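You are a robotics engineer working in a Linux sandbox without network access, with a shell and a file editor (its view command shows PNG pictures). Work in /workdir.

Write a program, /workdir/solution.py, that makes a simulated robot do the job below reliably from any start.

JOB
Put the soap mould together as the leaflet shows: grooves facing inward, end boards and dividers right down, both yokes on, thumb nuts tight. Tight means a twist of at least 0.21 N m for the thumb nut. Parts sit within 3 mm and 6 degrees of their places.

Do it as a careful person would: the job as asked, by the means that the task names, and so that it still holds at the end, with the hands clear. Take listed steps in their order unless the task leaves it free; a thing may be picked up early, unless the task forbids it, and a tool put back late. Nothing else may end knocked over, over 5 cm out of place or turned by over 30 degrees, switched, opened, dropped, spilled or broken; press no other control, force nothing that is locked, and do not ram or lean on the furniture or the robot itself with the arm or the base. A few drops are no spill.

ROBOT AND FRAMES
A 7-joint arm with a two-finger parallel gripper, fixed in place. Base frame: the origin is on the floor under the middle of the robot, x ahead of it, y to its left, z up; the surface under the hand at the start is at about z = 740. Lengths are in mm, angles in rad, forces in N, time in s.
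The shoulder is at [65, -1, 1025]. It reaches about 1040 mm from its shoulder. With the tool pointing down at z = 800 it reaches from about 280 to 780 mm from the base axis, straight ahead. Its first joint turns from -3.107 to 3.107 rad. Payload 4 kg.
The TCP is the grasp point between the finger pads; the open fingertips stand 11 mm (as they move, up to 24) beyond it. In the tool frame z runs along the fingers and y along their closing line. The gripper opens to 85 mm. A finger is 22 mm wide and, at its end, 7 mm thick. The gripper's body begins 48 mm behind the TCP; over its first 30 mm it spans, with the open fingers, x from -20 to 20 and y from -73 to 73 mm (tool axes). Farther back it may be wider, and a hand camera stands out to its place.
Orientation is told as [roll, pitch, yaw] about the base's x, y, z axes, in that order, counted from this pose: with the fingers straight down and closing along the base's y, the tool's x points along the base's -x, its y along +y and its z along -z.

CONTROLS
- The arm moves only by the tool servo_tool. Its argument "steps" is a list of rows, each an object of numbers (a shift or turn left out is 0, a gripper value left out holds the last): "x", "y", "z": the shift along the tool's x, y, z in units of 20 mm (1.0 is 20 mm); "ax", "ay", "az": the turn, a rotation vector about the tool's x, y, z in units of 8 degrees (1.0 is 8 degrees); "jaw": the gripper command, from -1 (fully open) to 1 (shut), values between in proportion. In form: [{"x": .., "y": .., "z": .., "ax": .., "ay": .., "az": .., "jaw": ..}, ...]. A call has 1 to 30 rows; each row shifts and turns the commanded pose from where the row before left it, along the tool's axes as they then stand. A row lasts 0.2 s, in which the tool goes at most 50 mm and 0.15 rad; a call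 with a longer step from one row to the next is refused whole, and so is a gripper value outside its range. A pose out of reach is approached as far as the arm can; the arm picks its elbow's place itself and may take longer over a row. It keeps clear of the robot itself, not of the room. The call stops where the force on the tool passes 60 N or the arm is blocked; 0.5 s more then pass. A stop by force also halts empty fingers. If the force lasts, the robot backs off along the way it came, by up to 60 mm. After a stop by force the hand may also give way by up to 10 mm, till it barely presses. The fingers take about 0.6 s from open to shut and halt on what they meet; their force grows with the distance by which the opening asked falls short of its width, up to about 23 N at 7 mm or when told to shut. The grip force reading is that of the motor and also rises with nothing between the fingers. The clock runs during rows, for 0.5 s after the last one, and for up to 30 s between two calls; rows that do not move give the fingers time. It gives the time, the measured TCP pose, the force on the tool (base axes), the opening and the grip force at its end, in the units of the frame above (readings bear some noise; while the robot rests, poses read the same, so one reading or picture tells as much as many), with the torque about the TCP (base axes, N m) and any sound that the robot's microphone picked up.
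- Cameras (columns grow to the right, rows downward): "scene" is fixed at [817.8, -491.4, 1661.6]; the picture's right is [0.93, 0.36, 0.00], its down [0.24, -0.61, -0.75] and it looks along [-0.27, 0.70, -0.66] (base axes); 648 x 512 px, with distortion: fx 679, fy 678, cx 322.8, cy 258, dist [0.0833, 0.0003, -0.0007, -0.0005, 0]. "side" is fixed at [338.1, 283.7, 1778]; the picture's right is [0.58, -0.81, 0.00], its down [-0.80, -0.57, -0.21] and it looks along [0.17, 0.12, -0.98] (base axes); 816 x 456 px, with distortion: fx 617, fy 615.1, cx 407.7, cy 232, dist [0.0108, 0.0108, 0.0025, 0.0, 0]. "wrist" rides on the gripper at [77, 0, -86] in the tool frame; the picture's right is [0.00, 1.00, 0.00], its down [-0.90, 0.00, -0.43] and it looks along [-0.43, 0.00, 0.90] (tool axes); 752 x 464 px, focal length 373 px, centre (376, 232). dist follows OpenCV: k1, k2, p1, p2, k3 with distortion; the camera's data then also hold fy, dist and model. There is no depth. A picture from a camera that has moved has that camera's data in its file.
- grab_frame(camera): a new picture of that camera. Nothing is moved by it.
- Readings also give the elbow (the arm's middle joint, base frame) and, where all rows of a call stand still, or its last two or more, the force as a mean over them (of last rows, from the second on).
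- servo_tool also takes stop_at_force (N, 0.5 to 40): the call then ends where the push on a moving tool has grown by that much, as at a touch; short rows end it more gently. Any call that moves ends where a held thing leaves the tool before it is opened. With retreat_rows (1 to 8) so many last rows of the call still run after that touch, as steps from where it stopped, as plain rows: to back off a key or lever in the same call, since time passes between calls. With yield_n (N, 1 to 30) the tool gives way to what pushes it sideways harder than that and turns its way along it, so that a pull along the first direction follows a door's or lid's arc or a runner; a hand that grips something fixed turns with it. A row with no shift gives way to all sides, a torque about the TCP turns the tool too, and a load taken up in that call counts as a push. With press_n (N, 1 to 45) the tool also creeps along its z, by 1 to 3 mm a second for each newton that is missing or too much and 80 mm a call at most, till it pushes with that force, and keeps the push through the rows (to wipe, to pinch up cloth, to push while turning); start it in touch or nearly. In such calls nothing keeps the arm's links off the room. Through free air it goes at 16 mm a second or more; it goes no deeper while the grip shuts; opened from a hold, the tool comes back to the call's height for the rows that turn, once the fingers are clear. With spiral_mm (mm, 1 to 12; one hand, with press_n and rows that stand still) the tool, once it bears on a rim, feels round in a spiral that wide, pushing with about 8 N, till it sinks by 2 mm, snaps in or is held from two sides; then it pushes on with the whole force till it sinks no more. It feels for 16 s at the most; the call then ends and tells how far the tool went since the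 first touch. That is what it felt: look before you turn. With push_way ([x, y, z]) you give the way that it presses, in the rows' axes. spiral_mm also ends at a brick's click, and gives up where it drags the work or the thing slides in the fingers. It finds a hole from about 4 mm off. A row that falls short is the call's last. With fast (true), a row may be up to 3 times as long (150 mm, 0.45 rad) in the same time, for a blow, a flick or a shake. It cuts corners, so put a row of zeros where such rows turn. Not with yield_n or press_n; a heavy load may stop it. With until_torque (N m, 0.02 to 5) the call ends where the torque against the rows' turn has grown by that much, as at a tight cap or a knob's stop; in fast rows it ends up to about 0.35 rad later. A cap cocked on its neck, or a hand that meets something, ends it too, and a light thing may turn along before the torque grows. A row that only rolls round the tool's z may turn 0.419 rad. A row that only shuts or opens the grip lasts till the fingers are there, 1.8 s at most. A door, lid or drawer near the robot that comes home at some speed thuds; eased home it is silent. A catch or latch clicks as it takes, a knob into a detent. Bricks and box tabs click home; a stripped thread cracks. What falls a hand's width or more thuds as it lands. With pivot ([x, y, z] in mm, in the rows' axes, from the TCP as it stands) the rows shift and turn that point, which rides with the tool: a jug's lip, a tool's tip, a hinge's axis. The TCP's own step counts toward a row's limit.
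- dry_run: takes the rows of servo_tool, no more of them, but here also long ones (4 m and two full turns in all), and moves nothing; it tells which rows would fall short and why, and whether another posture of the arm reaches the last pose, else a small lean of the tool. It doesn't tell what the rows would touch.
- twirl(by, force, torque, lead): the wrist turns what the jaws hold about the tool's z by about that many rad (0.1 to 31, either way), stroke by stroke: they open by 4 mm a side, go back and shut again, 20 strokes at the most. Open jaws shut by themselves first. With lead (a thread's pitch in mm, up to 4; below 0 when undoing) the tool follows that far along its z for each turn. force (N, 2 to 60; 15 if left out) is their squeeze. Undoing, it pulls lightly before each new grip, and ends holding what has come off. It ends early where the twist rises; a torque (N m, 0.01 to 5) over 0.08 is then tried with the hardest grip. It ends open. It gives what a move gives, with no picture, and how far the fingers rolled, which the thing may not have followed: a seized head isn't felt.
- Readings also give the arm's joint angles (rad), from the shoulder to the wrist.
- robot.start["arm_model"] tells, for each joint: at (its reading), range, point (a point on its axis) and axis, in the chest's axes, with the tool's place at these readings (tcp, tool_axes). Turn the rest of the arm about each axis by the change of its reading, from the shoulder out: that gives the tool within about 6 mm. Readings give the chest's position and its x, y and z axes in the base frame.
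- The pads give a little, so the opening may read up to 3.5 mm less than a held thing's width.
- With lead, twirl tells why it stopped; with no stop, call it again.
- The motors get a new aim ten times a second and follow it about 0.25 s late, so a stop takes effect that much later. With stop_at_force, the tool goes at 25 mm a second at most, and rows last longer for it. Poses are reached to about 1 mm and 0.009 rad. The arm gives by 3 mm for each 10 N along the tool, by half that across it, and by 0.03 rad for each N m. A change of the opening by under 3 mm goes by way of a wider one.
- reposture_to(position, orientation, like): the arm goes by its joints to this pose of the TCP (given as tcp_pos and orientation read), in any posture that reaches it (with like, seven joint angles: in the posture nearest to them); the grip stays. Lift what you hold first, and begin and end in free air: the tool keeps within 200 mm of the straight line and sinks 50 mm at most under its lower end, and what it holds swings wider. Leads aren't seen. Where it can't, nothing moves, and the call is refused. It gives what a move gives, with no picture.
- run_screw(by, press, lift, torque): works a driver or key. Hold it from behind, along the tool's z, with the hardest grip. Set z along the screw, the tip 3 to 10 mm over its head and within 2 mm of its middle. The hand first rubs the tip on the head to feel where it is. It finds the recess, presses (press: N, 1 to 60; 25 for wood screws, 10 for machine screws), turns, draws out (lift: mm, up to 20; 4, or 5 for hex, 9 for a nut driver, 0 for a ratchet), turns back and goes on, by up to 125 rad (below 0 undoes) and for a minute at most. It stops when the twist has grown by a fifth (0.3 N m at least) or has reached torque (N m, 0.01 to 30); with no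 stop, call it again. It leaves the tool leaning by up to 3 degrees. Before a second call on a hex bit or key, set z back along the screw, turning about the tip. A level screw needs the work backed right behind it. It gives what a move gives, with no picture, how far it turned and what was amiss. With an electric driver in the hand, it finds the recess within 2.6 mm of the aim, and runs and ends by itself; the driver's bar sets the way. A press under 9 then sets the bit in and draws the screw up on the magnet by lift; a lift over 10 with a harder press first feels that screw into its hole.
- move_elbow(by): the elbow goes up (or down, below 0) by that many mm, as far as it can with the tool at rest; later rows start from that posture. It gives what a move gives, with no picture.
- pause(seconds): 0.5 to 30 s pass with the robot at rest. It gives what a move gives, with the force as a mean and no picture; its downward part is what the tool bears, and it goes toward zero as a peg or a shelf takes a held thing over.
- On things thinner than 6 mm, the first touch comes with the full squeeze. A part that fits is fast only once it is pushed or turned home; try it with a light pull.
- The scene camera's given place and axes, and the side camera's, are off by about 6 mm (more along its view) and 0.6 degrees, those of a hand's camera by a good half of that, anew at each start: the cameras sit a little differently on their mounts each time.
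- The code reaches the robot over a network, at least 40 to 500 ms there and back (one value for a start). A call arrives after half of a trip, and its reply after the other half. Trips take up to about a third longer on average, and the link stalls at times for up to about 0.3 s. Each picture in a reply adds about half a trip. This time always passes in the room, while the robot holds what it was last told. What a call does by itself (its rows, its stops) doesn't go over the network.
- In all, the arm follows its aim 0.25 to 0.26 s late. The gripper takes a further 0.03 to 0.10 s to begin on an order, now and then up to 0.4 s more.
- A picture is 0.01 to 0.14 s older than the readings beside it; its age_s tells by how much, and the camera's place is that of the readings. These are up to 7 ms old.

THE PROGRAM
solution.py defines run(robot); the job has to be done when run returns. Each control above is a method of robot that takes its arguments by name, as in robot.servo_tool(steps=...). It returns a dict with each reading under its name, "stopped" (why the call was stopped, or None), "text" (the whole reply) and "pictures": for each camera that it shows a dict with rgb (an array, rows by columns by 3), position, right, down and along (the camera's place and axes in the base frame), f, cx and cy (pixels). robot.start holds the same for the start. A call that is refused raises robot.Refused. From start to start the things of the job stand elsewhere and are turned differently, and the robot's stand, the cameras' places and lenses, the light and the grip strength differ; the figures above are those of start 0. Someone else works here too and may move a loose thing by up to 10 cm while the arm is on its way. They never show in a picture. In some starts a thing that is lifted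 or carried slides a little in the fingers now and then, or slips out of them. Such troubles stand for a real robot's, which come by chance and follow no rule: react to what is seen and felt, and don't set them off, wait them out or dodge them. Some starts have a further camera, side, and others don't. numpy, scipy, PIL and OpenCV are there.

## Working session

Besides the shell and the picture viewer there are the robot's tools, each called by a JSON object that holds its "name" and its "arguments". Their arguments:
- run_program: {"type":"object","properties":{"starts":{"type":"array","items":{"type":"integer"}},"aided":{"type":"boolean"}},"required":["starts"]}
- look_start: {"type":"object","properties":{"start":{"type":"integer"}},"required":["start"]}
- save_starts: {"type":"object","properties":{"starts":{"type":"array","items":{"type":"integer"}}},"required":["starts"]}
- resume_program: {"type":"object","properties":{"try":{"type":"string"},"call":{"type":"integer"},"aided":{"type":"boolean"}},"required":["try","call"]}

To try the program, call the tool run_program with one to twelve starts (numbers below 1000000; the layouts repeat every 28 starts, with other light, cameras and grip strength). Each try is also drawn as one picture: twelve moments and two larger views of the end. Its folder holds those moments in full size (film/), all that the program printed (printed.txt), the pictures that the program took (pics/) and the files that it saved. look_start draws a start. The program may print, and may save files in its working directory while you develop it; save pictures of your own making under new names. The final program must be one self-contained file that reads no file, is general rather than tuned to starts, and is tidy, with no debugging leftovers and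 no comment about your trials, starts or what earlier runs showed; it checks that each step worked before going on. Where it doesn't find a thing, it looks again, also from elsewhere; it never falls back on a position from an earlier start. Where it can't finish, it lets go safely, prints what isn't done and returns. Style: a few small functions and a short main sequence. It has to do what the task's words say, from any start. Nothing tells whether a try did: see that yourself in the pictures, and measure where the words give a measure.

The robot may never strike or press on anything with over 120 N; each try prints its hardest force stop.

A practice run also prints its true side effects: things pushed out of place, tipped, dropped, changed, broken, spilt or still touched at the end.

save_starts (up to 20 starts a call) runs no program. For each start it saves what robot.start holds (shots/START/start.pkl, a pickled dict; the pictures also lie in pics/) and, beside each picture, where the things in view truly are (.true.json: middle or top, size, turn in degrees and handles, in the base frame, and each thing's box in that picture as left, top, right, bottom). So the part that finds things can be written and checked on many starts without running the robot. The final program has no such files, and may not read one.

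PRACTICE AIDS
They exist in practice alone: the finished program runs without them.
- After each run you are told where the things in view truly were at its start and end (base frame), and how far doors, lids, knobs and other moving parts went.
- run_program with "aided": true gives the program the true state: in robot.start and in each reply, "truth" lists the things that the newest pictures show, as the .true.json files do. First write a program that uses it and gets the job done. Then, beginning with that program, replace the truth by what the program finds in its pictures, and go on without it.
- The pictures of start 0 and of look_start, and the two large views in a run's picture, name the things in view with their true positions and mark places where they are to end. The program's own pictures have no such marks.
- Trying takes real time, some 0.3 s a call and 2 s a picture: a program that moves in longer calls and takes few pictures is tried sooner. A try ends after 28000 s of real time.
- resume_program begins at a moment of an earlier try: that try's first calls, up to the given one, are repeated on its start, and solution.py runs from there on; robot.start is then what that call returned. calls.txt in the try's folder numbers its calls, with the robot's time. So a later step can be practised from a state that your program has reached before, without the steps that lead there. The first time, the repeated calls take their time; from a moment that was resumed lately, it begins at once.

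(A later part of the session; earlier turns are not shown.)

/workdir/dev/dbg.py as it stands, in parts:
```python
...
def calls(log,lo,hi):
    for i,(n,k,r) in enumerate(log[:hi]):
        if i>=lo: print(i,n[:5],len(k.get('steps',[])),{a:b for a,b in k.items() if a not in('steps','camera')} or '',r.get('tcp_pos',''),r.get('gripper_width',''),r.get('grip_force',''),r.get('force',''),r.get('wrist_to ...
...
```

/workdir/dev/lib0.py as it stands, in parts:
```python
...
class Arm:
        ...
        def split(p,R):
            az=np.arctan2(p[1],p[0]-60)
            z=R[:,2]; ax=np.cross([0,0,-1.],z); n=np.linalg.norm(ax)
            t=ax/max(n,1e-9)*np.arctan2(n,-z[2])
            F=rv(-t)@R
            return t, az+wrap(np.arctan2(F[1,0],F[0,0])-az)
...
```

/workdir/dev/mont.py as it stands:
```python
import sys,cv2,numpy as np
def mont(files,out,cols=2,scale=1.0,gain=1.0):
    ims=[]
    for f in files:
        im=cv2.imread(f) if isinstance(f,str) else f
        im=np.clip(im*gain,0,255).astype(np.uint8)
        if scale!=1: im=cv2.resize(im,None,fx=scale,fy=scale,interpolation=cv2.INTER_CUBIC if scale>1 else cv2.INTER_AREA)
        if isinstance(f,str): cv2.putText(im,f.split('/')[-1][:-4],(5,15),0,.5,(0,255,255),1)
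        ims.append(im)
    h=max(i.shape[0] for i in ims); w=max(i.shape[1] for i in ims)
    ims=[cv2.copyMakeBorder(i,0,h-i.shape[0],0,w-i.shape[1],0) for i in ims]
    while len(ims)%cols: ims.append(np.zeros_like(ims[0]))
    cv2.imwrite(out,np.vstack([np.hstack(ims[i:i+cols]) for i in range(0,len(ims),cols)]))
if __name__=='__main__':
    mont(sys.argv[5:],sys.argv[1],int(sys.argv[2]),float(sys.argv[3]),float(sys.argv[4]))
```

View /workdir/runs/041_start203/film.png

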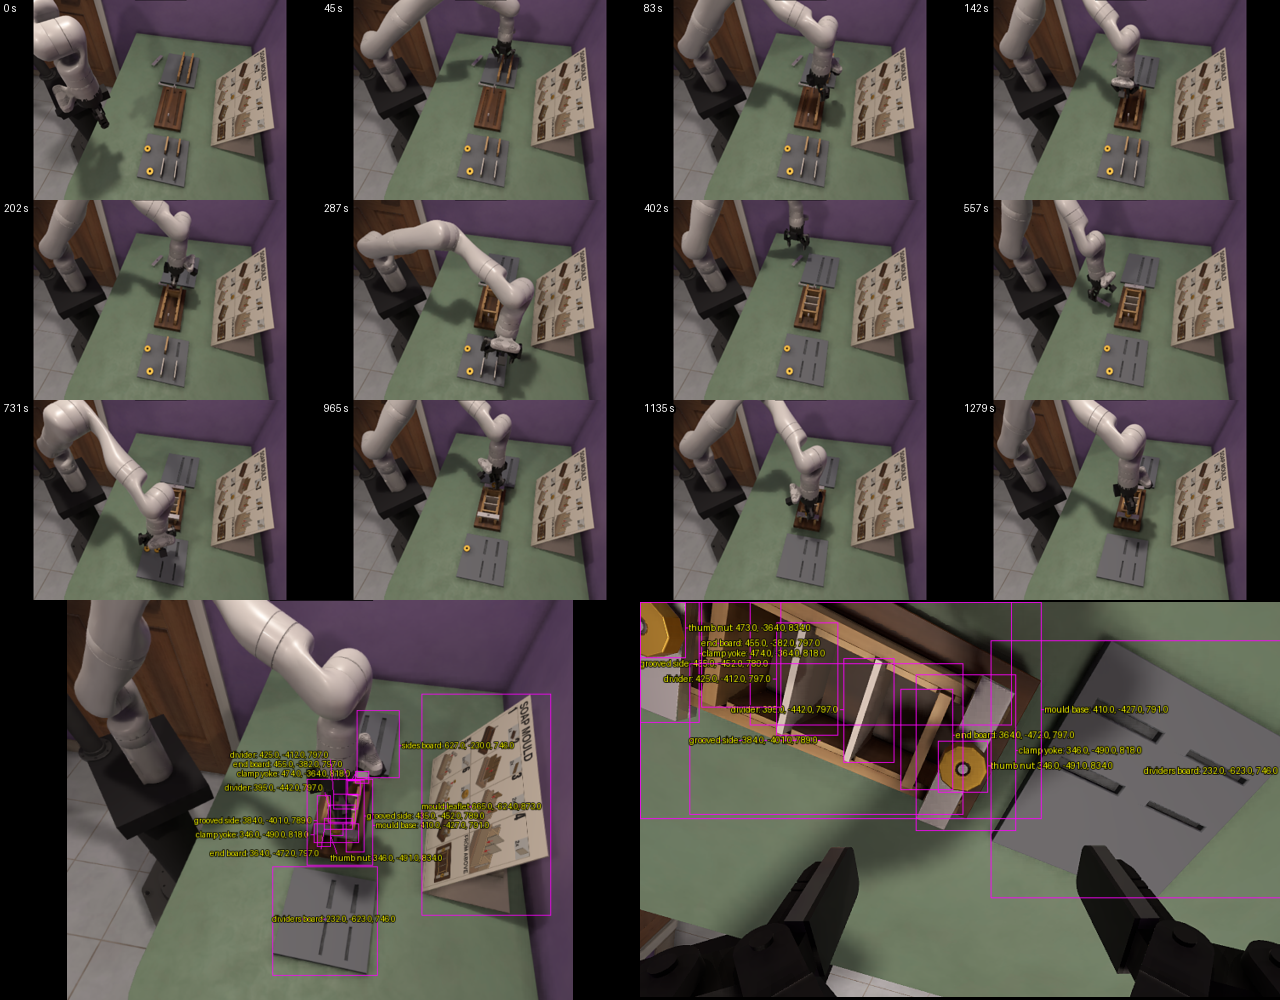

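{"name": "run_program", "arguments": {"starts": [204,205,206,207]}}

```text
start 204: the program ran to its end; ended at 1103 s after 367 calls; force stops 0; side effects: none; picture: runs/042_start204/film.png
truly, at the start (base frame, mm): grooved side middle [661.0, -203.0, 771.0], turned -137.0 degrees; end board middle [302.0, -550.0, 771.0], turned -136.0 degrees; divider middle [230.0, -619.0, 771.0], turned -136.0 degrees; clamp yoke middle [588.0, -64.0, 748.0], turned 30.0 degrees; grooved side middle [699.0, -243.0, 771.0], turned 43.0 degrees; end board middle [340.0, -589.0, 771.0], turned -136.0 degrees; divider middle [268.0, -659.0, 771.0], turned -136.0 degrees; clamp yoke middle [495.0, -161.0, 748.0], turned 42.0 degrees; thumb nut middle [253.0, -447.0, 754.0], turned -145.0 degrees; thumb nut middle [115.0, -537.0, 747.0], turned 46.0 degrees; dividers board middle [266.0, -584.0, 746.0], turned -136.0 degrees
truly, at the end (base frame, mm): grooved side middle [421.0, -366.0, 789.0], turned -135.0 degrees; end board middle [491.0, -346.0, 797.0], turned -45.0 degrees; divider middle [431.0, -407.0, 797.0], turned -45.0 degrees; clamp yoke middle [383.0, -457.0, 818.0], turned -44.0 degrees; grooved side middle [472.0, -417.0, 789.0], turned 45.0 degrees; end board middle [401.0, -437.0, 797.0], turned -45.0 degrees; divider middle [461.0, -377.0, 797.0], turned -45.0 degrees; clamp yoke middle [510.0, -328.0, 818.0], turned -45.0 degrees; thumb nut middle [383.0, -456.0, 834.0], turned 134.0 degrees; thumb nut middle [510.0, -328.0, 834.0], turned 59.0 degrees; mould base middle [446.0, -392.0, 791.0], turned -135.0 degrees; dividers board middle [266.0, -585.0, 746.0], turned -136.0 degrees; mould leaflet middle [621.0, -655.0,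 873.0], turned -141.0 degrees; sides board middle [661.0, -203.0, 746.0], turned -137.0 degrees
The mould is together and both thumb nuts are tight.

start 205: the program ran to its end; ended at 1106 s after 375 calls; force stops 0; side effects: none; picture: runs/042_start205/film.png
truly, at the start (base frame, mm): grooved side middle [560.0, -302.0, 771.0], turned -133.0 degrees; end board middle [201.0, -647.0, 771.0], turned -138.0 degrees; divider middle [126.0, -713.0, 771.0], turned -138.0 degrees; clamp yoke middle [572.0, -138.0, 752.0], turned 161.0 degrees; grooved side middle [600.0, -340.0, 771.0], turned 47.0 degrees; end board middle [237.0, -688.0, 771.0], turned -138.0 degrees; divider middle [163.0, -754.0, 771.0], turned -138.0 degrees; clamp yoke middle [488.0, -306.0, 760.0], turned -113.0 degrees; thumb nut middle [190.0, -600.0, 759.0], turned -174.0 degrees; thumb nut middle [52.0, -664.0, 759.0], turned -172.0 degrees; mould base middle [340.0, -499.0, 791.0], turned -135.0 degrees; dividers board middle [163.0, -680.0, 746.0], turned -138.0 degrees
truly, at the end (base frame, mm): grooved side middle [315.0, -472.0, 789.0], turned -135.0 degrees; end board middle [385.0, -452.0, 797.0], turned -45.0 degrees; divider middle [325.0, -513.0, 797.0], turned -45.0 degrees; clamp yoke middle [275.0, -561.0, 818.0], turned 135.0 degrees; grooved side middle [366.0, -523.0, 789.0], turned 45.0 degrees; end board middle [294.0, -542.0, 797.0], turned -45.0 degrees; divider middle [355.0, -483.0, 797.0], turned -45.0 degrees; clamp yoke middle [404.0, -434.0, 818.0], turned -45.0 degrees; thumb nut middle [276.0, -561.0, 834.0], turned -168.0 degrees; thumb nut middle [403.0, -434.0, 834.0], turned 170.0 degrees; mould base middle [340.0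, -498.0, 791.0], turned -135.0 degrees; dividers board middle [163.0, -681.0, 746.0], turned -138.0 degrees; mould leaflet middle [548.0, -739.0, 873.0], turned -134.0 degrees; sides board middle [559.0, -302.0, 746.0], turned -133.0 degrees
The mould is together and both thumb nuts are tight.

start 206: the program ran to its end; ended at 1365 s after 473 calls; force stops 0; side effects: none; picture: runs/042_start206/film.png
truly, at the start (base frame, mm): grooved side middle [662.0, -269.0, 771.0], turned -135.0 degrees; end board middle [305.0, -626.0, 771.0], turned -135.0 degrees; divider middle [234.0, -697.0, 771.0], turned -135.0 degrees; clamp yoke middle [639.0, -211.0, 760.0], turned 36.0 degrees; grooved side middle [701.0, -308.0, 771.0], turned 45.0 degrees; end board middle [344.0, -665.0, 771.0], turned -135.0 degrees; divider middle [273.0, -735.0, 771.0], turned -135.0 degrees; clamp yoke middle [507.0, -200.0, 748.0], turned 101.0 degrees; thumb nut middle [239.0, -506.0, 747.0], turned -102.0 degrees; thumb nut middle [168.0, -597.0, 747.0], turned -1.0 degrees; mould base middle [446.0, -463.0, 791.0], turned -135.0 degrees; sides board middle [662.0, -269.0, 746.0], turned -135.0 degrees
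truly, at the end (base frame, mm): grooved side middle [421.0, -437.0, 789.0], turned -135.0 degrees; end board middle [492.0, -418.0, 797.0], turned -45.0 degrees; divider middle [462.0, -448.0, 797.0], turned -45.0 degrees; clamp yoke middle [510.0, -399.0, 818.0], turned -45.0 degrees; grooved side middle [472.0, -488.0, 789.0], turned 45.0 degrees; end board middle [402.0, -509.0, 797.0], turned -45.0 degrees; divider middle [431.0, -478.0, 797.0], turned -45.0 degrees; clamp yoke middle [383.0, -527.0, 818.0], turned 135.0 degrees; thumb nut middle [510.0, -399.0, 834.0], turned -131.0 degrees; thumb nut middle [383.0, -527.0, 834.0], turned -20.0 degrees; mould base middle [446.0, -463.0, 791.0], turned -135.0 degrees; dividers board middle [273.0, -665.0, 746.0], turned -134.0 degrees; mould leaflet middle [669.0, -686.0, 873.0], turned -135.0 degrees; sides board middle [662.0, -269.0, 746.0], turned -135.0 degrees
Trying again: the divider slipped out of the fingers
The mould is together and both thumb nuts are tight.

start 207: the program ran to its end; ended at 1351 s after 473 calls; force stops 0; side effects: none; picture: runs/042_start207/film.png
truly, at the start (base frame, mm): grooved side middle [626.0, -233.0, 771.0], turned -135.0 degrees; end board middle [269.0, -590.0, 771.0], turned -135.0 degrees; divider middle [199.0, -661.0, 771.0], turned -135.0 degrees; clamp yoke middle [633.0, -117.0, 757.0], turned 173.0 degrees; grooved side middle [665.0, -272.0, 771.0], turned 45.0 degrees; end board middle [308.0, -629.0, 771.0], turned -135.0 degrees; divider middle [238.0, -700.0, 771.0], turned -135.0 degrees; clamp yoke middle [437.0, -206.0, 748.0], turned 17.0 degrees; thumb nut middle [185.0, -520.0, 753.0], turned 29.0 degrees; thumb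 nut middle [162.0, -581.0, 759.0], turned 70.0 degrees; dividers board middle [234.0, -626.0, 746.0], turned -135.0 degrees; mould base middle [411.0, -428.0, 791.0], turned -135.0 degrees
truly, at the end (base frame, mm): grooved side middle [385.0, -402.0, 789.0], turned -135.0 degrees; end board middle [456.0, -383.0, 797.0], turned -45.0 degrees; divider middle [395.0, -442.0, 797.0], turned -45.0 degrees; clamp yoke middle [347.0, -490.0, 818.0], turned 135.0 degrees; grooved side middle [436.0, -453.0, 789.0], turned 45.0 degrees; end board middle [365.0, -473.0, 797.0], turned -44.0 degrees; divider middle [426.0, -413.0, 797.0], turned -45.0 degrees; clamp yoke middle [475.0, -363.0, 818.0], turned -45.0 degrees; thumb nut middle [474.0, -363.0, 834.0], turned -86.0 degrees; thumb nut middle [347.0, -491.0, 834.0], turned 81.0 degrees; mould base middle [410.0, -427.0, 791.0], turned -135.0 degrees; dividers board middle [234.0, -625.0, 746.0], turned -135.0 degrees; mould leaflet middle [633.0, -644.0, 873.0], turned -138.0 degrees; sides board middle [627.0, -233.0, 746.0], turned -135.0 degrees
Trying again: the end board slipped out of the fingers
The mould is together and both thumb nuts are tight.
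```

{"name": "run_program", "arguments": {"starts": [208,209,210,211]}}

```text
start 208: the program ran to its end; ended at 1168 s after 408 calls; force stops 0; side effects: none; picture: runs/043_start208/film.png
truly, at the start (base frame, mm): grooved side middle [761.0, -168.0, 771.0], turned -136.0 degrees; end board middle [366.0, -524.0, 771.0], turned -137.0 degrees; divider middle [293.0, -593.0, 771.0], turned -137.0 degrees; clamp yoke middle [752.0, -17.0, 752.0], turned 12.0 degrees; grooved side middle [799.0, -208.0, 771.0], turned 44.0 degrees; end board middle [404.0, -564.0, 771.0], turned -137.0 degrees; divider middle [331.0, -633.0, 771.0], turned -137.0 degrees; clamp yoke middle [576.0, -156.0, 748.0], turned -145.0 degrees; thumb nut middle [284.0, -438.0, 747.0], turned 105.0 degrees; thumb nut middle [232.0, -553.0, 759.0], turned 115.0 degrees; mould base middle [517.0, -392.0, 791.0], turned -135.0 degrees; sides board middle [761.0, -168.0, 746.0], turned -136.0 degrees; dividers board middle [329.0, -559.0, 746.0], turned -137.0 degrees
truly, at the end (base frame, mm): grooved side middle [492.0, -367.0, 789.0], turned -135.0 degrees; end board middle [562.0, -347.0, 797.0], turned -45.0 degrees; divider middle [502.0, -407.0, 797.0], turned -45.0 degrees; clamp yoke middle [454.0, -456.0, 818.0], turned -45.0 degrees; grooved side middle [543.0, -417.0, 789.0], turned 45.0 degrees; end board middle [472.0, -438.0, 797.0], turned -45.0 degrees; divider middle [532.0, -377.0, 797.0], turned -45.0 degrees; clamp yoke middle [580.0, -328.0, 818.0], turned 135.0 degrees; thumb nut middle [580.0, -329.0, 834.0], turned 97.0 degrees; thumb nut middle [453.0, -456.0, 834.0], turned 118.0 degrees; mould base middle [517.0, -392.0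, 791.0], turned -135.0 degrees; dividers board middle [329.0, -558.0, 746.0], turned -137.0 degrees; mould leaflet middle [742.0, -614.0, 873.0], turned -136.0 degrees
Trying again: the thumb nut is not where it was seen
The mould is together and both thumb nuts are tight.

start 209: the program ran to its end; ended at 1225 s after 410 calls; force stops 0; side effects: none; picture: runs/043_start209/film.png
truly, at the start (base frame, mm): grooved side middle [702.0, -229.0, 771.0], turned -136.0 degrees; end board middle [340.0, -590.0, 771.0], turned -135.0 degrees; divider middle [269.0, -661.0, 771.0], turned -135.0 degrees; clamp yoke middle [755.0, -74.0, 755.0], turned 65.0 degrees; grooved side middle [740.0, -268.0, 771.0], turned 44.0 degrees; end board middle [379.0, -629.0, 771.0], turned -135.0 degrees; divider middle [308.0, -700.0, 771.0], turned -135.0 degrees; clamp yoke middle [564.0, -179.0, 755.0], turned -38.0 degrees; thumb nut middle [315.0, -458.0, 747.0], turned -148.0 degrees; thumb nut middle [161.0, -585.0, 747.0], turned 112.0 degrees; mould base middle [482.0, -428.0, 791.0], turned -135.0 degrees; sides board middle [702.0, -229.0, 746.0], turned -136.0 degrees
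truly, at the end (base frame, mm): grooved side middle [456.0, -402.0, 789.0], turned -135.0 degrees; end board middle [526.0, -382.0, 797.0], turned -45.0 degrees; divider middle [466.0, -443.0, 797.0], turned -45.0 degrees; clamp yoke middle [418.0, -492.0, 818.0], turned -45.0 degrees; grooved side middle [507.0, -452.0, 789.0], turned 45.0 degrees; end board middle [436.0, -472.0, 797.0], turned -45.0 degrees; divider middle [496.0, -412.0, 797.0], turned -45.0 degrees; clamp yoke middle [545.0, -363.0, 818.0], turned -45.0 degrees; thumb nut middle [545.0, -364.0, 834.0], turned -47.0 degrees; thumb nut middle [418.0, -491.0, 834.0], turned 61.0 degrees; mould base middle [481.0, -428.0, 791.0], turned -135.0 degrees; dividers board middle [305.0, -626.0, 746.0], turned -135.0 degrees; mould leaflet middle [704.0, -653.0, 873.0], turned -131.0 degrees; sides board middle [702.0, -229.0, 746.0], turned -136.0 degrees
Trying again: the thumb nut slipped out of the fingers
Trying again: the fingers missed the thumb nut
The mould is together and both thumb nuts are tight.

start 210: the program ran to its end; ended at 1514 s after 538 calls; force stops 0; side effects: none; picture: runs/043_start210/film.png
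truly, at the start (base frame, mm): grooved side middle [697.0, -233.0, 771.0], turned -135.0 degrees; end board middle [332.0, -579.0, 771.0], turned -132.0 degrees; divider middle [265.0, -654.0, 771.0], turned -132.0 degrees; clamp yoke middle [645.0, -110.0, 755.0], turned -27.0 degrees; grooved side middle [736.0, -272.0, 771.0], turned 45.0 degrees; end board middle [373.0, -616.0, 771.0], turned -132.0 degrees; divider middle [306.0, -690.0, 771.0], turned -132.0 degrees; clamp yoke middle [508.0, -217.0, 748.0], turned 13.0 degrees; thumb nut middle [250.0, -528.0, 759.0], turned -23.0 degrees; thumb nut middle [173.0, -539.0, 747.0], turned -77.0 degrees; sides board middle [697.0, -233.0, 746.0], turned -135.0 degrees; mould base middle [482.0, -428.0, 791.0], turned -135.0 degrees
truly, at the end (base frame, mm): grooved side middle [507.0, -452.0, 789.0], turned 45.0 degrees; end board middle [526.0, -381.0, 797.0], turned -45.0 degrees; divider middle [466.0, -443.0, 797.0], turned -45.0 degrees; clamp yoke middle [418.0, -491.0, 818.0], turned -45.0 degrees; grooved side middle [456.0, -401.0, 789.0], turned -135.0 degrees; end board middle [436.0, -472.0, 797.0], turned -45.0 degrees; divider middle [497.0, -412.0, 797.0], turned 135.0 degrees; clamp yoke middle [545.0, -365.0, 818.0], turned -45.0 degrees; thumb nut middle [417.0, -491.0, 834.0], turned -55.0 degrees; thumb nut middle [545.0, -364.0, 834.0], turned -57.0 degrees; mould base middle [481.0, -428.0, 791.0], turned -135.0 degrees; dividers board middle [298.0, -616.0, 746.0], turned -132.0 degrees; mould leaflet middle [692.0, -658.0, 873.0], turned -139.0 degrees; sides board middle [697.0, -233.0, 746.0], turned -135.0 degrees
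Trying again: the end board slipped out of the fingers
Trying again: the fingers missed the end board
Trying again: the divider slipped out of the fingers
Trying again: the clamp yoke is not where it was seen
The mould is together and both thumb nuts are tight.

start 211: the program ran to its end; ended at 1348 s after 394 calls; force stops 0; side effects: none; picture: runs/043_start211/film.png
truly, at the start (base frame, mm): grooved side middle [587.0, -274.0, 771.0], turned -135.0 degrees; end board middle [216.0, -612.0, 771.0], turned -129.0 degrees; divider middle [154.0, -690.0, 771.0], turned -129.0 degrees; clamp yoke middle [622.0, -128.0, 755.0], turned -146.0 degrees; grooved side middle [627.0, -312.0, 771.0], turned 45.0 degrees; end board middle [259.0, -646.0, 771.0], turned -129.0 degrees; divider middle [197.0, -724.0, 771.0], turned -129.0 degrees; clamp yoke middle [438.0, -253.0, 755.0], turned -80.0 degrees; thumb nut middle [226.0, -470.0, 747.0], turned -18.0 degrees; thumb nut middle [118.0, -645.0, 759.0], turned 178.0 degrees; sides board middle [587.0, -274.0, 746.0], turned -135.0 degrees; mould base middle [375.0, -463.0, 791.0], turned -135.0 degrees
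truly, at the end (base frame, mm): grooved side middle [350.0, -437.0, 789.0], turned -135.0 degrees; end board middle [421.0, -418.0, 797.0], turned -45.0 degrees; divider middle [391.0, -448.0, 797.0], turned -45.0 degrees; clamp yoke middle [312.0, -526.0, 818.0], turned 135.0 degrees; grooved side middle [401.0, -488.0, 789.0], turned 45.0 degrees; end board middle [330.0, -508.0, 797.0], turned -45.0 degrees; divider middle [361.0, -478.0, 797.0], turned -45.0 degrees; clamp yoke middle [439.0, -400.0, 818.0], turned -46.0 degrees; thumb nut middle [439.0, -399.0, 834.0], turned -43.0 degrees; thumb nut middle [312.0, -527.0, 834.0], turned -171.0 degrees; mould base middle [375.0, -463.0, 791.0], turned -135.0 degrees; dividers board middle [185.0, -650.0, 746.0], turned -129.0 degrees; mould leaflet middle [598.0, -686.0, 873.0], turned -135.0 degrees; sides board middle [587.0, -274.0, 746.0], turned -135.0 degrees
truly, parts that move: shipping carton back wall turns from 90 (shut) to 0 (open) degrees: 178 at the start, 178 to 178 on the way, 178 at the end; shipping carton back top flap turns from 90 (shut) to 0 (open) degrees: 0 at the start, 0 to 0 on the way, 0 at the end; shipping carton right wall turns from 90 (shut) to 0 (open) degrees: 2 at the start, 2 to 2 on the way, 2 at the end
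Trying again: the fingers missed the thumb nut
The mould is together and both thumb nuts are tight.
```

{"name": "run_program", "arguments": {"starts": [212,213,214,215]}}

```text
start 212: the program ran to its end; ended at 1137 s after 356 calls; force stops 0; side effects: none; picture: runs/044_start212/film.png
truly, at the start (base frame, mm): grooved side middle [661.0, -195.0, 771.0], turned -134.0 degrees; end board middle [305.0, -555.0, 771.0], turned -135.0 degrees; divider middle [234.0, -626.0, 771.0], turned -135.0 degrees; clamp yoke middle [602.0, -95.0, 755.0], turned -18.0 degrees; grooved side middle [701.0, -233.0, 771.0], turned 46.0 degrees; end board middle [344.0, -594.0, 771.0], turned -135.0 degrees; divider middle [273.0, -665.0, 771.0], turned -135.0 degrees; clamp yoke middle [492.0, -171.0, 748.0], turned 81.0 degrees; thumb nut middle [209.0, -463.0, 747.0], turned -107.0 degrees; thumb nut middle [143.0, -532.0, 747.0], turned 52.0 degrees; mould base middle [446.0, -392.0, 791.0], turned -135.0 degrees; sides board middle [661.0, -195.0, 746.0], turned -134.0 degrees; mould leaflet middle [670.0, -615.0, 873.0], turned -137.0 degrees
truly, at the end (base frame, mm): grooved side middle [471.0, -418.0, 789.0], turned 45.0 degrees; end board middle [491.0, -347.0, 797.0], turned -45.0 degrees; divider middle [431.0, -408.0, 797.0], turned -45.0 degrees; clamp yoke middle [382.0, -456.0, 818.0], turned -45.0 degrees; grooved side middle [420.0, -367.0, 789.0], turned -135.0 degrees; end board middle [401.0, -439.0, 797.0], turned -45.0 degrees; divider middle [461.0, -378.0, 797.0], turned -45.0 degrees; clamp yoke middle [510.0, -329.0, 818.0], turned 135.0 degrees; thumb nut middle [382.0, -456.0, 834.0], turned -103.0 degrees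; thumb nut middle [510.0, -329.0, 834.0], turned 61.0 degrees; mould base middle [446.0, -392.0, 791.0], turned -135.0 degrees; dividers board middle [269.0, -590.0, 746.0], turned -135.0 degrees; mould leaflet middle [670.0, -615.0, 873.0], turned -137.0 degrees; sides board middle [661.0, -195.0, 746.0], turned -134.0 degrees
The mould is together and both thumb nuts are tight.

start 213: the program ran to its end; ended at 1263 s after 384 calls; force stops 0; side effects: none; picture: runs/044_start213/film.png
truly, at the start (base frame, mm): grooved side middle [666.0, -272.0, 771.0], turned -128.0 degrees; end board middle [305.0, -626.0, 771.0], turned -135.0 degrees; divider middle [234.0, -697.0, 771.0], turned -135.0 degrees; clamp yoke middle [679.0, -139.0, 755.0], turned -176.0 degrees; grooved side middle [710.0, -306.0, 771.0], turned 52.0 degrees; end board middle [344.0, -665.0, 771.0], turned -135.0 degrees; divider middle [273.0, -735.0, 771.0], turned -135.0 degrees; clamp yoke middle [548.0, -292.0, 757.0], turned 22.0 degrees; thumb nut middle [221.0, -571.0, 759.0], turned -150.0 degrees; thumb nut middle [112.0, -622.0, 747.0], turned -155.0 degrees; dividers board middle [269.0, -661.0, 746.0], turned -135.0 degrees
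truly, at the end (base frame, mm): grooved side middle [420.0, -437.0, 789.0], turned -135.0 degrees; end board middle [401.0, -509.0, 797.0], turned -45.0 degrees; divider middle [432.0, -478.0, 797.0], turned -45.0 degrees; clamp yoke middle [383.0, -526.0, 818.0], turned 135.0 degrees; grooved side middle [472.0, -488.0, 789.0], turned 45.0 degrees; end board middle [491.0, -417.0, 797.0], turned -45.0 degrees; divider middle [462.0, -448.0, 797.0], turned -45.0 degrees; clamp yoke middle [509.0, -399.0, 818.0], turned -45.0 degrees; thumb nut middle [382.0, -526.0, 834.0], turned -167.0 degrees; thumb nut middle [509.0, -399.0, 834.0], turned -119.0 degrees; mould base middle [446.0, -463.0, 791.0], turned -135.0 degrees; dividers board middle [275.0, -668.0, 746.0], turned -134.0 degrees; mould leaflet middle [678.0, -674.0, 873.0], turned -136.0 degrees; sides board middle [666.0, -272.0, 746.0], turned -128.0 degrees
The mould is together and both thumb nuts are tight.

start 214: the program ran to its end; ended at 1625 s after 551 calls; force stops 0; side effects: none; picture: runs/044_start214/film.png
truly, at the start (base frame, mm): grooved side middle [623.0, -243.0, 771.0], turned -133.0 degrees; end board middle [269.0, -590.0, 771.0], turned -135.0 degrees; divider middle [199.0, -661.0, 771.0], turned -135.0 degrees; clamp yoke middle [607.0, -104.0, 755.0], turned -38.0 degrees; grooved side middle [663.0, -280.0, 771.0], turned 47.0 degrees; end board middle [308.0, -629.0, 771.0], turned -135.0 degrees; divider middle [238.0, -700.0, 771.0], turned -135.0 degrees; clamp yoke middle [445.0, -203.0, 748.0], turned -105.0 degrees; thumb nut middle [207.0, -472.0, 747.0], turned 151.0 degrees; thumb nut middle [74.0, -572.0, 747.0], turned -49.0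 degrees; sides board middle [623.0, -243.0, 746.0], turned -133.0 degrees; mould base middle [411.0, -428.0, 791.0], turned -135.0 degrees
truly, at the end (base frame, mm): grooved side middle [385.0, -402.0, 789.0], turned -135.0 degrees; end board middle [455.0, -382.0, 797.0], turned -45.0 degrees; divider middle [395.0, -443.0, 797.0], turned -45.0 degrees; clamp yoke middle [347.0, -491.0, 818.0], turned -45.0 degrees; grooved side middle [436.0, -453.0, 789.0], turned 45.0 degrees; end board middle [366.0, -474.0, 797.0], turned -45.0 degrees; divider middle [426.0, -413.0, 797.0], turned -45.0 degrees; clamp yoke middle [474.0, -363.0, 818.0], turned -45.0 degrees; thumb nut middle [347.0, -492.0, 834.0], turned 170.0 degrees; thumb nut middle [474.0, -364.0, 834.0], turned -14.0 degrees; mould base middle [410.0, -428.0, 791.0], turned -135.0 degrees; dividers board middle [233.0, -624.0, 746.0], turned -135.0 degrees; mould leaflet middle [641.0, -648.0, 873.0], turned -138.0 degrees; sides board middle [623.0, -243.0, 746.0], turned -133.0 degrees
Trying again: the grooved side slipped out of the fingers
Trying again: the fingers missed the grooved side
Trying again: the fingers missed the grooved side
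Trying again: the thumb nut slipped out of the fingers
The mould is together and both thumb nuts are tight.

start 215: the program ran to its end; ended at 1024 s after 396 calls; force stops 0; side effects: none; picture: runs/044_start215/film.png
truly, at the start (base frame, mm): grooved side middle [638.0, -236.0, 771.0], turned -137.0 degrees; end board middle [269.0, -590.0, 771.0], turned -135.0 degrees; divider middle [199.0, -661.0, 771.0], turned -135.0 degrees; clamp yoke middle [569.0, -127.0, 755.0], turned -14.0 degrees; grooved side middle [675.0, -276.0, 771.0], turned 43.0 degrees; end board middle [308.0, -629.0, 771.0], turned -135.0 degrees; divider middle [238.0, -700.0, 771.0], turned -135.0 degrees; clamp yoke middle [457.0, -212.0, 748.0], turned 53.0 degrees; thumb nut middle [159.0, -491.0, 747.0], turned 4.0 degrees; thumb nut middle [83.0, -593.0, 747.0], turned 116.0 degrees; sides board middle [638.0, -237.0, 746.0], turned -137.0 degrees; mould base middle [411.0, -428.0, 791.0], turned -135.0 degrees
truly, at the end (base frame, mm): grooved side middle [298.0, -314.0, 746.0], turned -114.0 degrees; end board middle [269.0, -590.0, 771.0], turned -135.0 degrees; divider middle [199.0, -661.0, 771.0], turned -135.0 degrees; clamp yoke middle [569.0, -127.0, 755.0], turned -14.0 degrees; grooved side middle [436.0, -454.0, 790.0], turned 45.0 degrees; end board middle [308.0, -629.0, 771.0], turned -135.0 degrees; divider middle [238.0, -700.0, 771.0], turned -135.0 degrees; clamp yoke middle [457.0, -212.0, 748.0], turned 53.0 degrees; thumb nut middle [159.0, -491.0, 747.0], turned 4.0 degrees; thumb nut middle [83.0, -593.0, 747.0], turned 116.0 degrees; mould base middle [411.0, -428.0, 791.0], turned -135.0 degrees; mould leaflet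 middle [675.0, -609.0, 873.0], turned -132.0 degrees; sides board middle [637.0, -237.0, 746.0], turned -137.0 degrees; dividers board middle [234.0, -626.0, 746.0], turned -135.0 degrees
Trying again: the grooved side slipped out of the fingers
Trying again: the grooved side slipped out of the fingers
Trying again: the grooved side slipped out of the fingers
Trying again: the grooved side slipped out of the fingers
Trying again: the grooved side slipped out of the fingers
Trying again: the grooved side slipped out of the fingers
Stopped: the grooved side could not be set in. Not done: the second grooved side, the first end board, the second end board, the first divider, the second divider, the first clamp yoke, the second clamp yoke, the first thumb nut, the second thumb nut.
```

View /workdir/runs/044_start215/film.png

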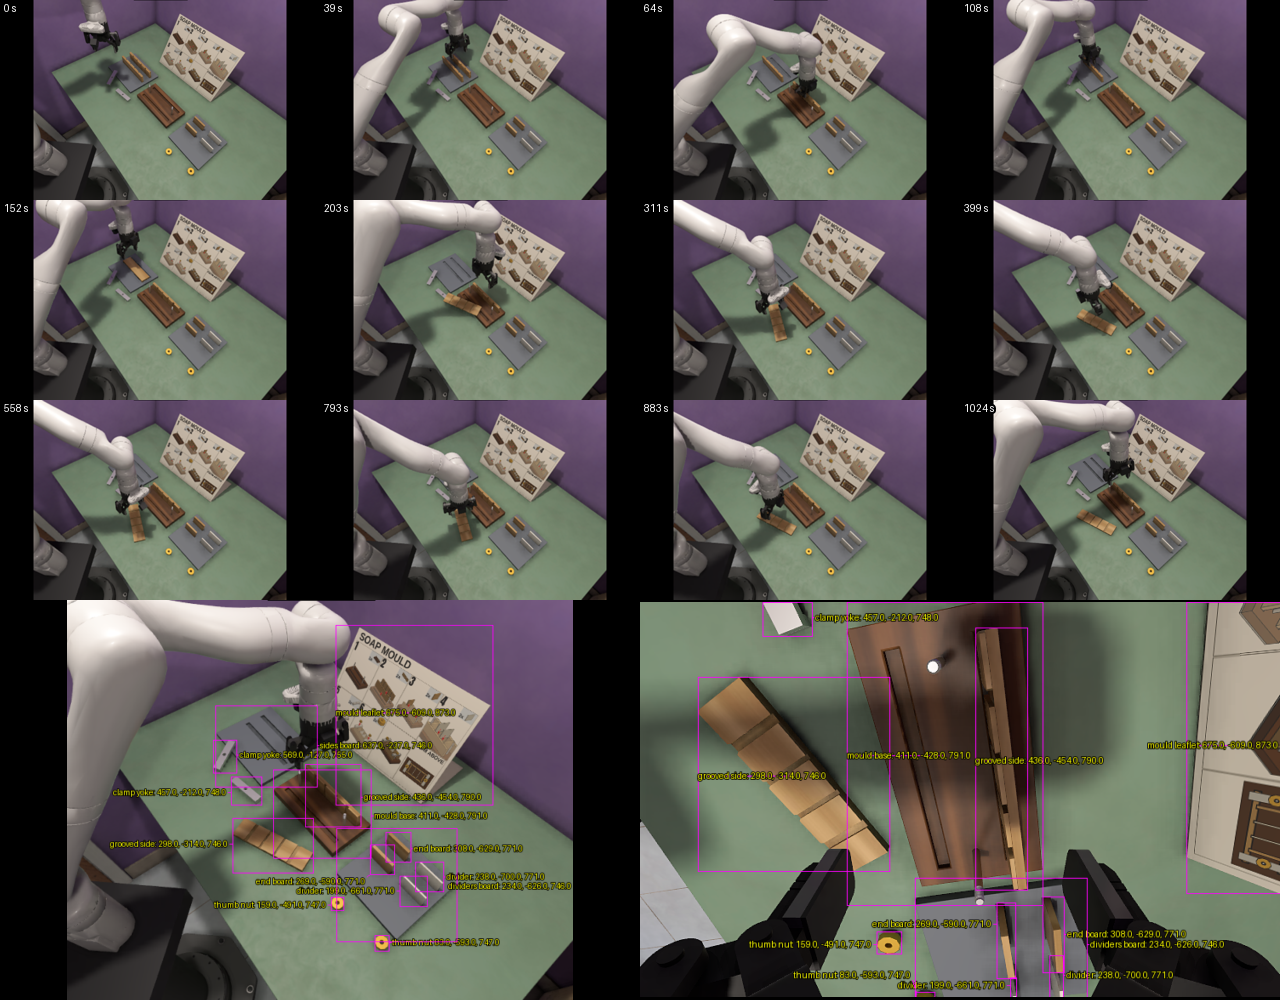

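```bash
cd /workdir; head -150 runs/044_start215/calls.txt | awk '{printf "%s | ", $0} END{print ""}' | cut -c1-4000; ls runs/044_start215/pics | head -100 | tr '\n' ' '
```

```text
1 5.8 s servo_tool | 2 6.0 s grab_frame | 3 11.0 s servo_tool | 4 11.2 s grab_frame | 5 15.4 s servo_tool | 6 15.6 s grab_frame | 7 19.9 s servo_tool | 8 20.1 s grab_frame | 9 24.9 s servo_tool | 10 25.1 s grab_frame | 11 29.5 s servo_tool | 12 29.7 s grab_frame | 13 34.0 s servo_tool | 14 34.1 s grab_frame | 15 39.4 s servo_tool | 16 40.5 s servo_tool | 17 40.7 s grab_frame | 18 42.2 s servo_tool | 19 44.1 s servo_tool | 20 45.2 s servo_tool | 21 46.4 s servo_tool | 22 49.7 s servo_tool | 23 50.8 s servo_tool | 24 52.9 s servo_tool | 25 55.2 s servo_tool | 26 58.3 s servo_tool | 27 60.4 s servo_tool | 28 61.5 s servo_tool | 29 61.8 s grab_frame | 30 64.3 s servo_tool | 31 66.6 s servo_tool | 32 68.4 s servo_tool | 33 69.8 s servo_tool | 34 72.2 s servo_tool | 35 73.7 s servo_tool | 36 74.8 s servo_tool | 37 80.1 s servo_tool | 38 80.3 s grab_frame | 39 84.1 s servo_tool | 40 84.3 s grab_frame | 41 87.7 s servo_tool | 42 87.9 s grab_frame | 43 92.3 s servo_tool | 44 92.5 s grab_frame | 45 96.8 s servo_tool | 46 97.0 s grab_frame | 47 102.4 s servo_tool | 48 103.5 s servo_tool | 49 103.7 s grab_frame | 50 105.2 s servo_tool | 51 107.1 s servo_tool | 52 108.2 s servo_tool | 53 111.8 s servo_tool | 54 112.9 s servo_tool | 55 115.0 s servo_tool | 56 117.1 s servo_tool | 57 118.2 s servo_tool | 58 120.3 s servo_tool | 59 121.6 s servo_tool | 60 127.8 s servo_tool | 61 128.1 s grab_frame | 62 131.9 s servo_tool | 63 132.1 s grab_frame | 64 135.9 s servo_tool | 65 136.1 s grab_frame | 66 143.4 s servo_tool | 67 143.7 s grab_frame | 68 147.5 s servo_tool | 69 147.7 s grab_frame | 70 151.5 s servo_tool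 | 71 151.7 s grab_frame | 72 171.8 s servo_tool | 73 172.9 s servo_tool | 74 173.1 s grab_frame | 75 174.4 s servo_tool | 76 176.3 s servo_tool | 77 177.4 s servo_tool | 78 181.0 s servo_tool | 79 182.6 s servo_tool | 80 184.7 s servo_tool | 81 187.0 s servo_tool | 82 192.6 s servo_tool | 83 193.9 s servo_tool | 84 196.0 s servo_tool | 85 197.2 s servo_tool | 86 199.5 s servo_tool | 87 199.7 s grab_frame | 88 203.5 s servo_tool | 89 203.7 s grab_frame | 90 207.5 s servo_tool | 91 207.7 s grab_frame | 92 215.9 s servo_tool | 93 216.1 s grab_frame | 94 220.0 s servo_tool | 95 220.2 s grab_frame | 96 224.0 s servo_tool | 97 224.2 s grab_frame | 98 248.3 s servo_tool | 99 249.4 s servo_tool | 100 249.7 s grab_frame | 101 250.9 s servo_tool | 102 253.0 s servo_tool | 103 254.1 s servo_tool | 104 255.2 s servo_tool | 105 258.7 s servo_tool | 106 260.4 s servo_tool | 107 262.5 s servo_tool | 108 264.6 s servo_tool | 109 270.3 s servo_tool | 110 272.4 s servo_tool | 111 273.6 s servo_tool | 112 273.8 s grab_frame | 113 277.4 s servo_tool | 114 279.9 s servo_tool | 115 282.7 s servo_tool | 116 283.8 s servo_tool | 117 285.9 s servo_tool | 118 287.0 s servo_tool | 119 288.9 s servo_tool | 120 294.9 s servo_tool | 121 295.0 s grab_frame | 122 298.9 s servo_tool | 123 299.1 s grab_frame | 124 302.9 s servo_tool | 125 303.1 s grab_frame | 126 311.1 s servo_tool | 127 312.4 s move_elbow | 128 312.6 s grab_frame | 129 316.5 s servo_tool | 130 316.7 s grab_frame | 131 320.5 s servo_tool | 132 320.7 s grab_frame | 133 337.9 s servo_tool | 134 339.9 s servo_tool | 135 340.1 s grab_frame | 136 341.3 s servo_tool | 137 343.2 s servo_tool | 138 346.6 s servo_tool | 139 348.2 s servo_tool | 140 350.3 s servo_tool | 141 352.6 s servo_tool | 142 358.0 s servo_tool | 143 360.1 s servo_tool | 144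 361.2 s servo_tool | 145 361.4 s grab_frame | 146 364.9 s servo_tool | 147 367.5 s servo_tool | 148 369.8 s servo_tool | 149 371.2 s servo_tool | 150 373.3 s servo_tool | 
000_scene.json 000_scene.png 000_side.json 000_side.png 000_wrist.json 000_wrist.png 003_wrist.json 003_wrist.png 006_wrist.json 006_wrist.png 008_wrist.json 008_wrist.png 011_wrist.json 011_wrist.png 014_wrist.json 014_wrist.png 016_wrist.json 016_wrist.png 019_wrist.json 019_wrist.png 023_wrist.json 023_wrist.png 038_wrist.json 038_wrist.png 050_wrist.json 050_wrist.png 052_wrist.json 052_wrist.png 055_wrist.json 055_wrist.png 057_wrist.json 057_wrist.png 060_wrist.json 060_wrist.png 064_wrist.json 064_wrist.png 079_wrist.json 079_wrist.png 082_wrist.json 082_wrist.png 085_wrist.json 085_wrist.png 088_wrist.json 088_wrist.png 090_wrist.json 090_wrist.png 093_wrist.json 093_wrist.png 097_wrist.json 097_wrist.png 112_wrist.json 112_wrist.png 115_wrist.json 115_wrist.png 117_wrist.json 117_wrist.png 120_wrist.json 120_wrist.png 122_wrist.json 122_wrist.png 124_wrist.json 124_wrist.png 128_wrist.json 128_wrist.png 141_wrist.json 141_wrist.png 152_wrist.json 152_wrist.png 154_wrist.json 154_wrist.png 156_wrist.json 156_wrist.png 160_wrist.json 160_wrist.png 162_wrist.json 162_wrist.png 164_wrist.json 164_wrist.png 168_wrist.json 168_wrist.png 179_wrist.json 179_wrist.png 189_wrist.json 189_wrist.png 191_wrist.json 191_wrist.png 193_wrist.json 193_wrist.png 195_wrist.json 195_wrist.png 198_wrist.json 198_wrist.png 200_wrist.json 200_wrist.png 204_wrist.json 204_wrist.png 217_wrist.json 217_wrist.png 219_wrist.json 219_wrist.png 
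```

```bash
cd /workdir; cat dev/dbg.py | head -40; cat runs/044_start215/pics/179_wrist.json | head -30; python3 - <<'E'
import re
L=[l.split() for l in open('/workdir/runs/044_start215/calls.txt')]
s=''
prev=0
for l in L:
    c={'servo_tool':'s','grab_frame':'G','move_elbow':'E','reposture_to':'R'}.get(l[3],l[3])
    if float(l[1])-prev>12: s+='\n%s@%s '%(l[0],l[1])
    prev=float(l[1]); s+=c
print(s)
E
```

```text
import sys, pickle, glob, time, os
import numpy as np, cv2
np.set_printoptions(suppress=True, linewidth=170, precision=2)
def load(upto='z'):
    src=''.join(open(f).read() for f in sorted(glob.glob('/workdir/src/*.py')) if os.path.basename(f)[0]<=upto)
    g={'note':lambda *a:None,'show':lambda T:'','brief':lambda r:''}; exec(compile(src,'all.py','exec'),g); open('/workdir/tmp/all.py','w').write(src); return g
globals().update({k:v for k,v in load().items() if not k.startswith('__')})
def draw(view, things, scale=2, others=(), floor=0., crop=None, gain=1.3):
    im=np.clip(view.rgb[...,::-1]*gain,0,255).astype(np.uint8)
    im=cv2.resize(im,None,fx=scale,fy=scale,interpolation=cv2.INTER_CUBIC)
    alluv=[]
    for s,T in things:
        P,_=visible_edges(s,T,view,others,floor)
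        if not len(P): continue
        uv=(view.pixels(apply(T,P))+.5)*scale-.5; alluv.append(uv)
        for u in uv: cv2.circle(im,(int(round(u[0]*8)),int(round(u[1]*8))),8,(255,255,0),-1,cv2.LINE_AA,3)
    if crop and alluv:
        c=np.vstack(alluv); c=(c.min(0)+c.max(0))/2
        im=cv2.getRectSubPix(im,crop,(float(round(c[0])),float(round(c[1]))))
    return im
def show(T): return f"{T[:3,3].round(1)} yaw {np.degrees(heading(T[:,0])):.1f} z {T[:3,2].round(3)}"
from mont import mont
def loadlog(path): return pickle.load(open(path if path.endswith('pkl') else f'/workdir/runs/{path}/log.pkl','rb'))
def views_of(log,mount=np.eye(4)):
    out=[]; op=85
    for name,k,r in log:
        op=r.get('gripper_width',op)
        if name=='grab_frame' and k['camera']=='wrist': out.append(View(r['pictures']['wrist'],mount,op))
    return out
def truths(log):
    seen={}
    for name,k,r in log:
        for t in r.get('truth',[]): seen[(t['name'],tuple(t['centre']))]=t
    return list(seen.values())
def tool_of(r): return pose(r["tcp_pos"], Rotation.from_euler("xyz", r["orientation"]).as_rotvec()) @ DOWN
def calls(log,lo,hi):
    for i,(n,k,r) in enumerate(log[:hi]):
        if i>=lo: print(i,n[:5],len(k.get('steps',[])),{a:b for a,b in k.items() if a not in('steps','camera')} or '',r.get('tcp_pos',''),r.get('gripper_width',''),r.get('grip_force',''),r.get('force',''),r.get('wrist_torque',''),str(r.get('stopped') or '')[:50])
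def view_at(log,i,m):
    op=[r['gripper_width'] for n,k,r in log[:i+1] if 'gripper_width' in r][-1]
{"position": [267.2, -383.8, 905.3], "right": [-0.916, 0.401, -0.0047], "down": [0.3606, 0.8285, 0.4285], "along": [0.1758, 0.3908, -0.9035], "f": 372.7, "cx": 376.0, "cy": 232.0, "age_s": 0.018}sGsGsGsGsGsGsGssGsssssssssssGssssssssGsGsGsGsGssGsssssssssssGsGsGsGsGsG
72@171.8 ssGssssssssssssGsGsGsGsGsG
98@248.3 ssGsssssssssssGssssssssGsGsGsEGsGsG
133@337.9 ssGsssssssssGssssssssGsGsGsGsGsG
165@426.3 ssGsssssssssssGsGsGsGsGsG
190@496.1 ssGsssssssssGssssssssssGsGsGsEGsGsG
225@585.5 ssGsssssssssssGsGsGsGsGsG
250@657.6 sEsGsssssssssssGsGsGsGsGsG
276@725.6 ssGssssssssssGsGsGsGsGsG
300@793.1 ssGsssssssssssGsssssssssGsGsGsGsGsG
335@882.6 ssGsssssssssssGssssssssGsGsGsGsGsG
369@971.0 ssGsssssssssGssssssssssGsGsG
```

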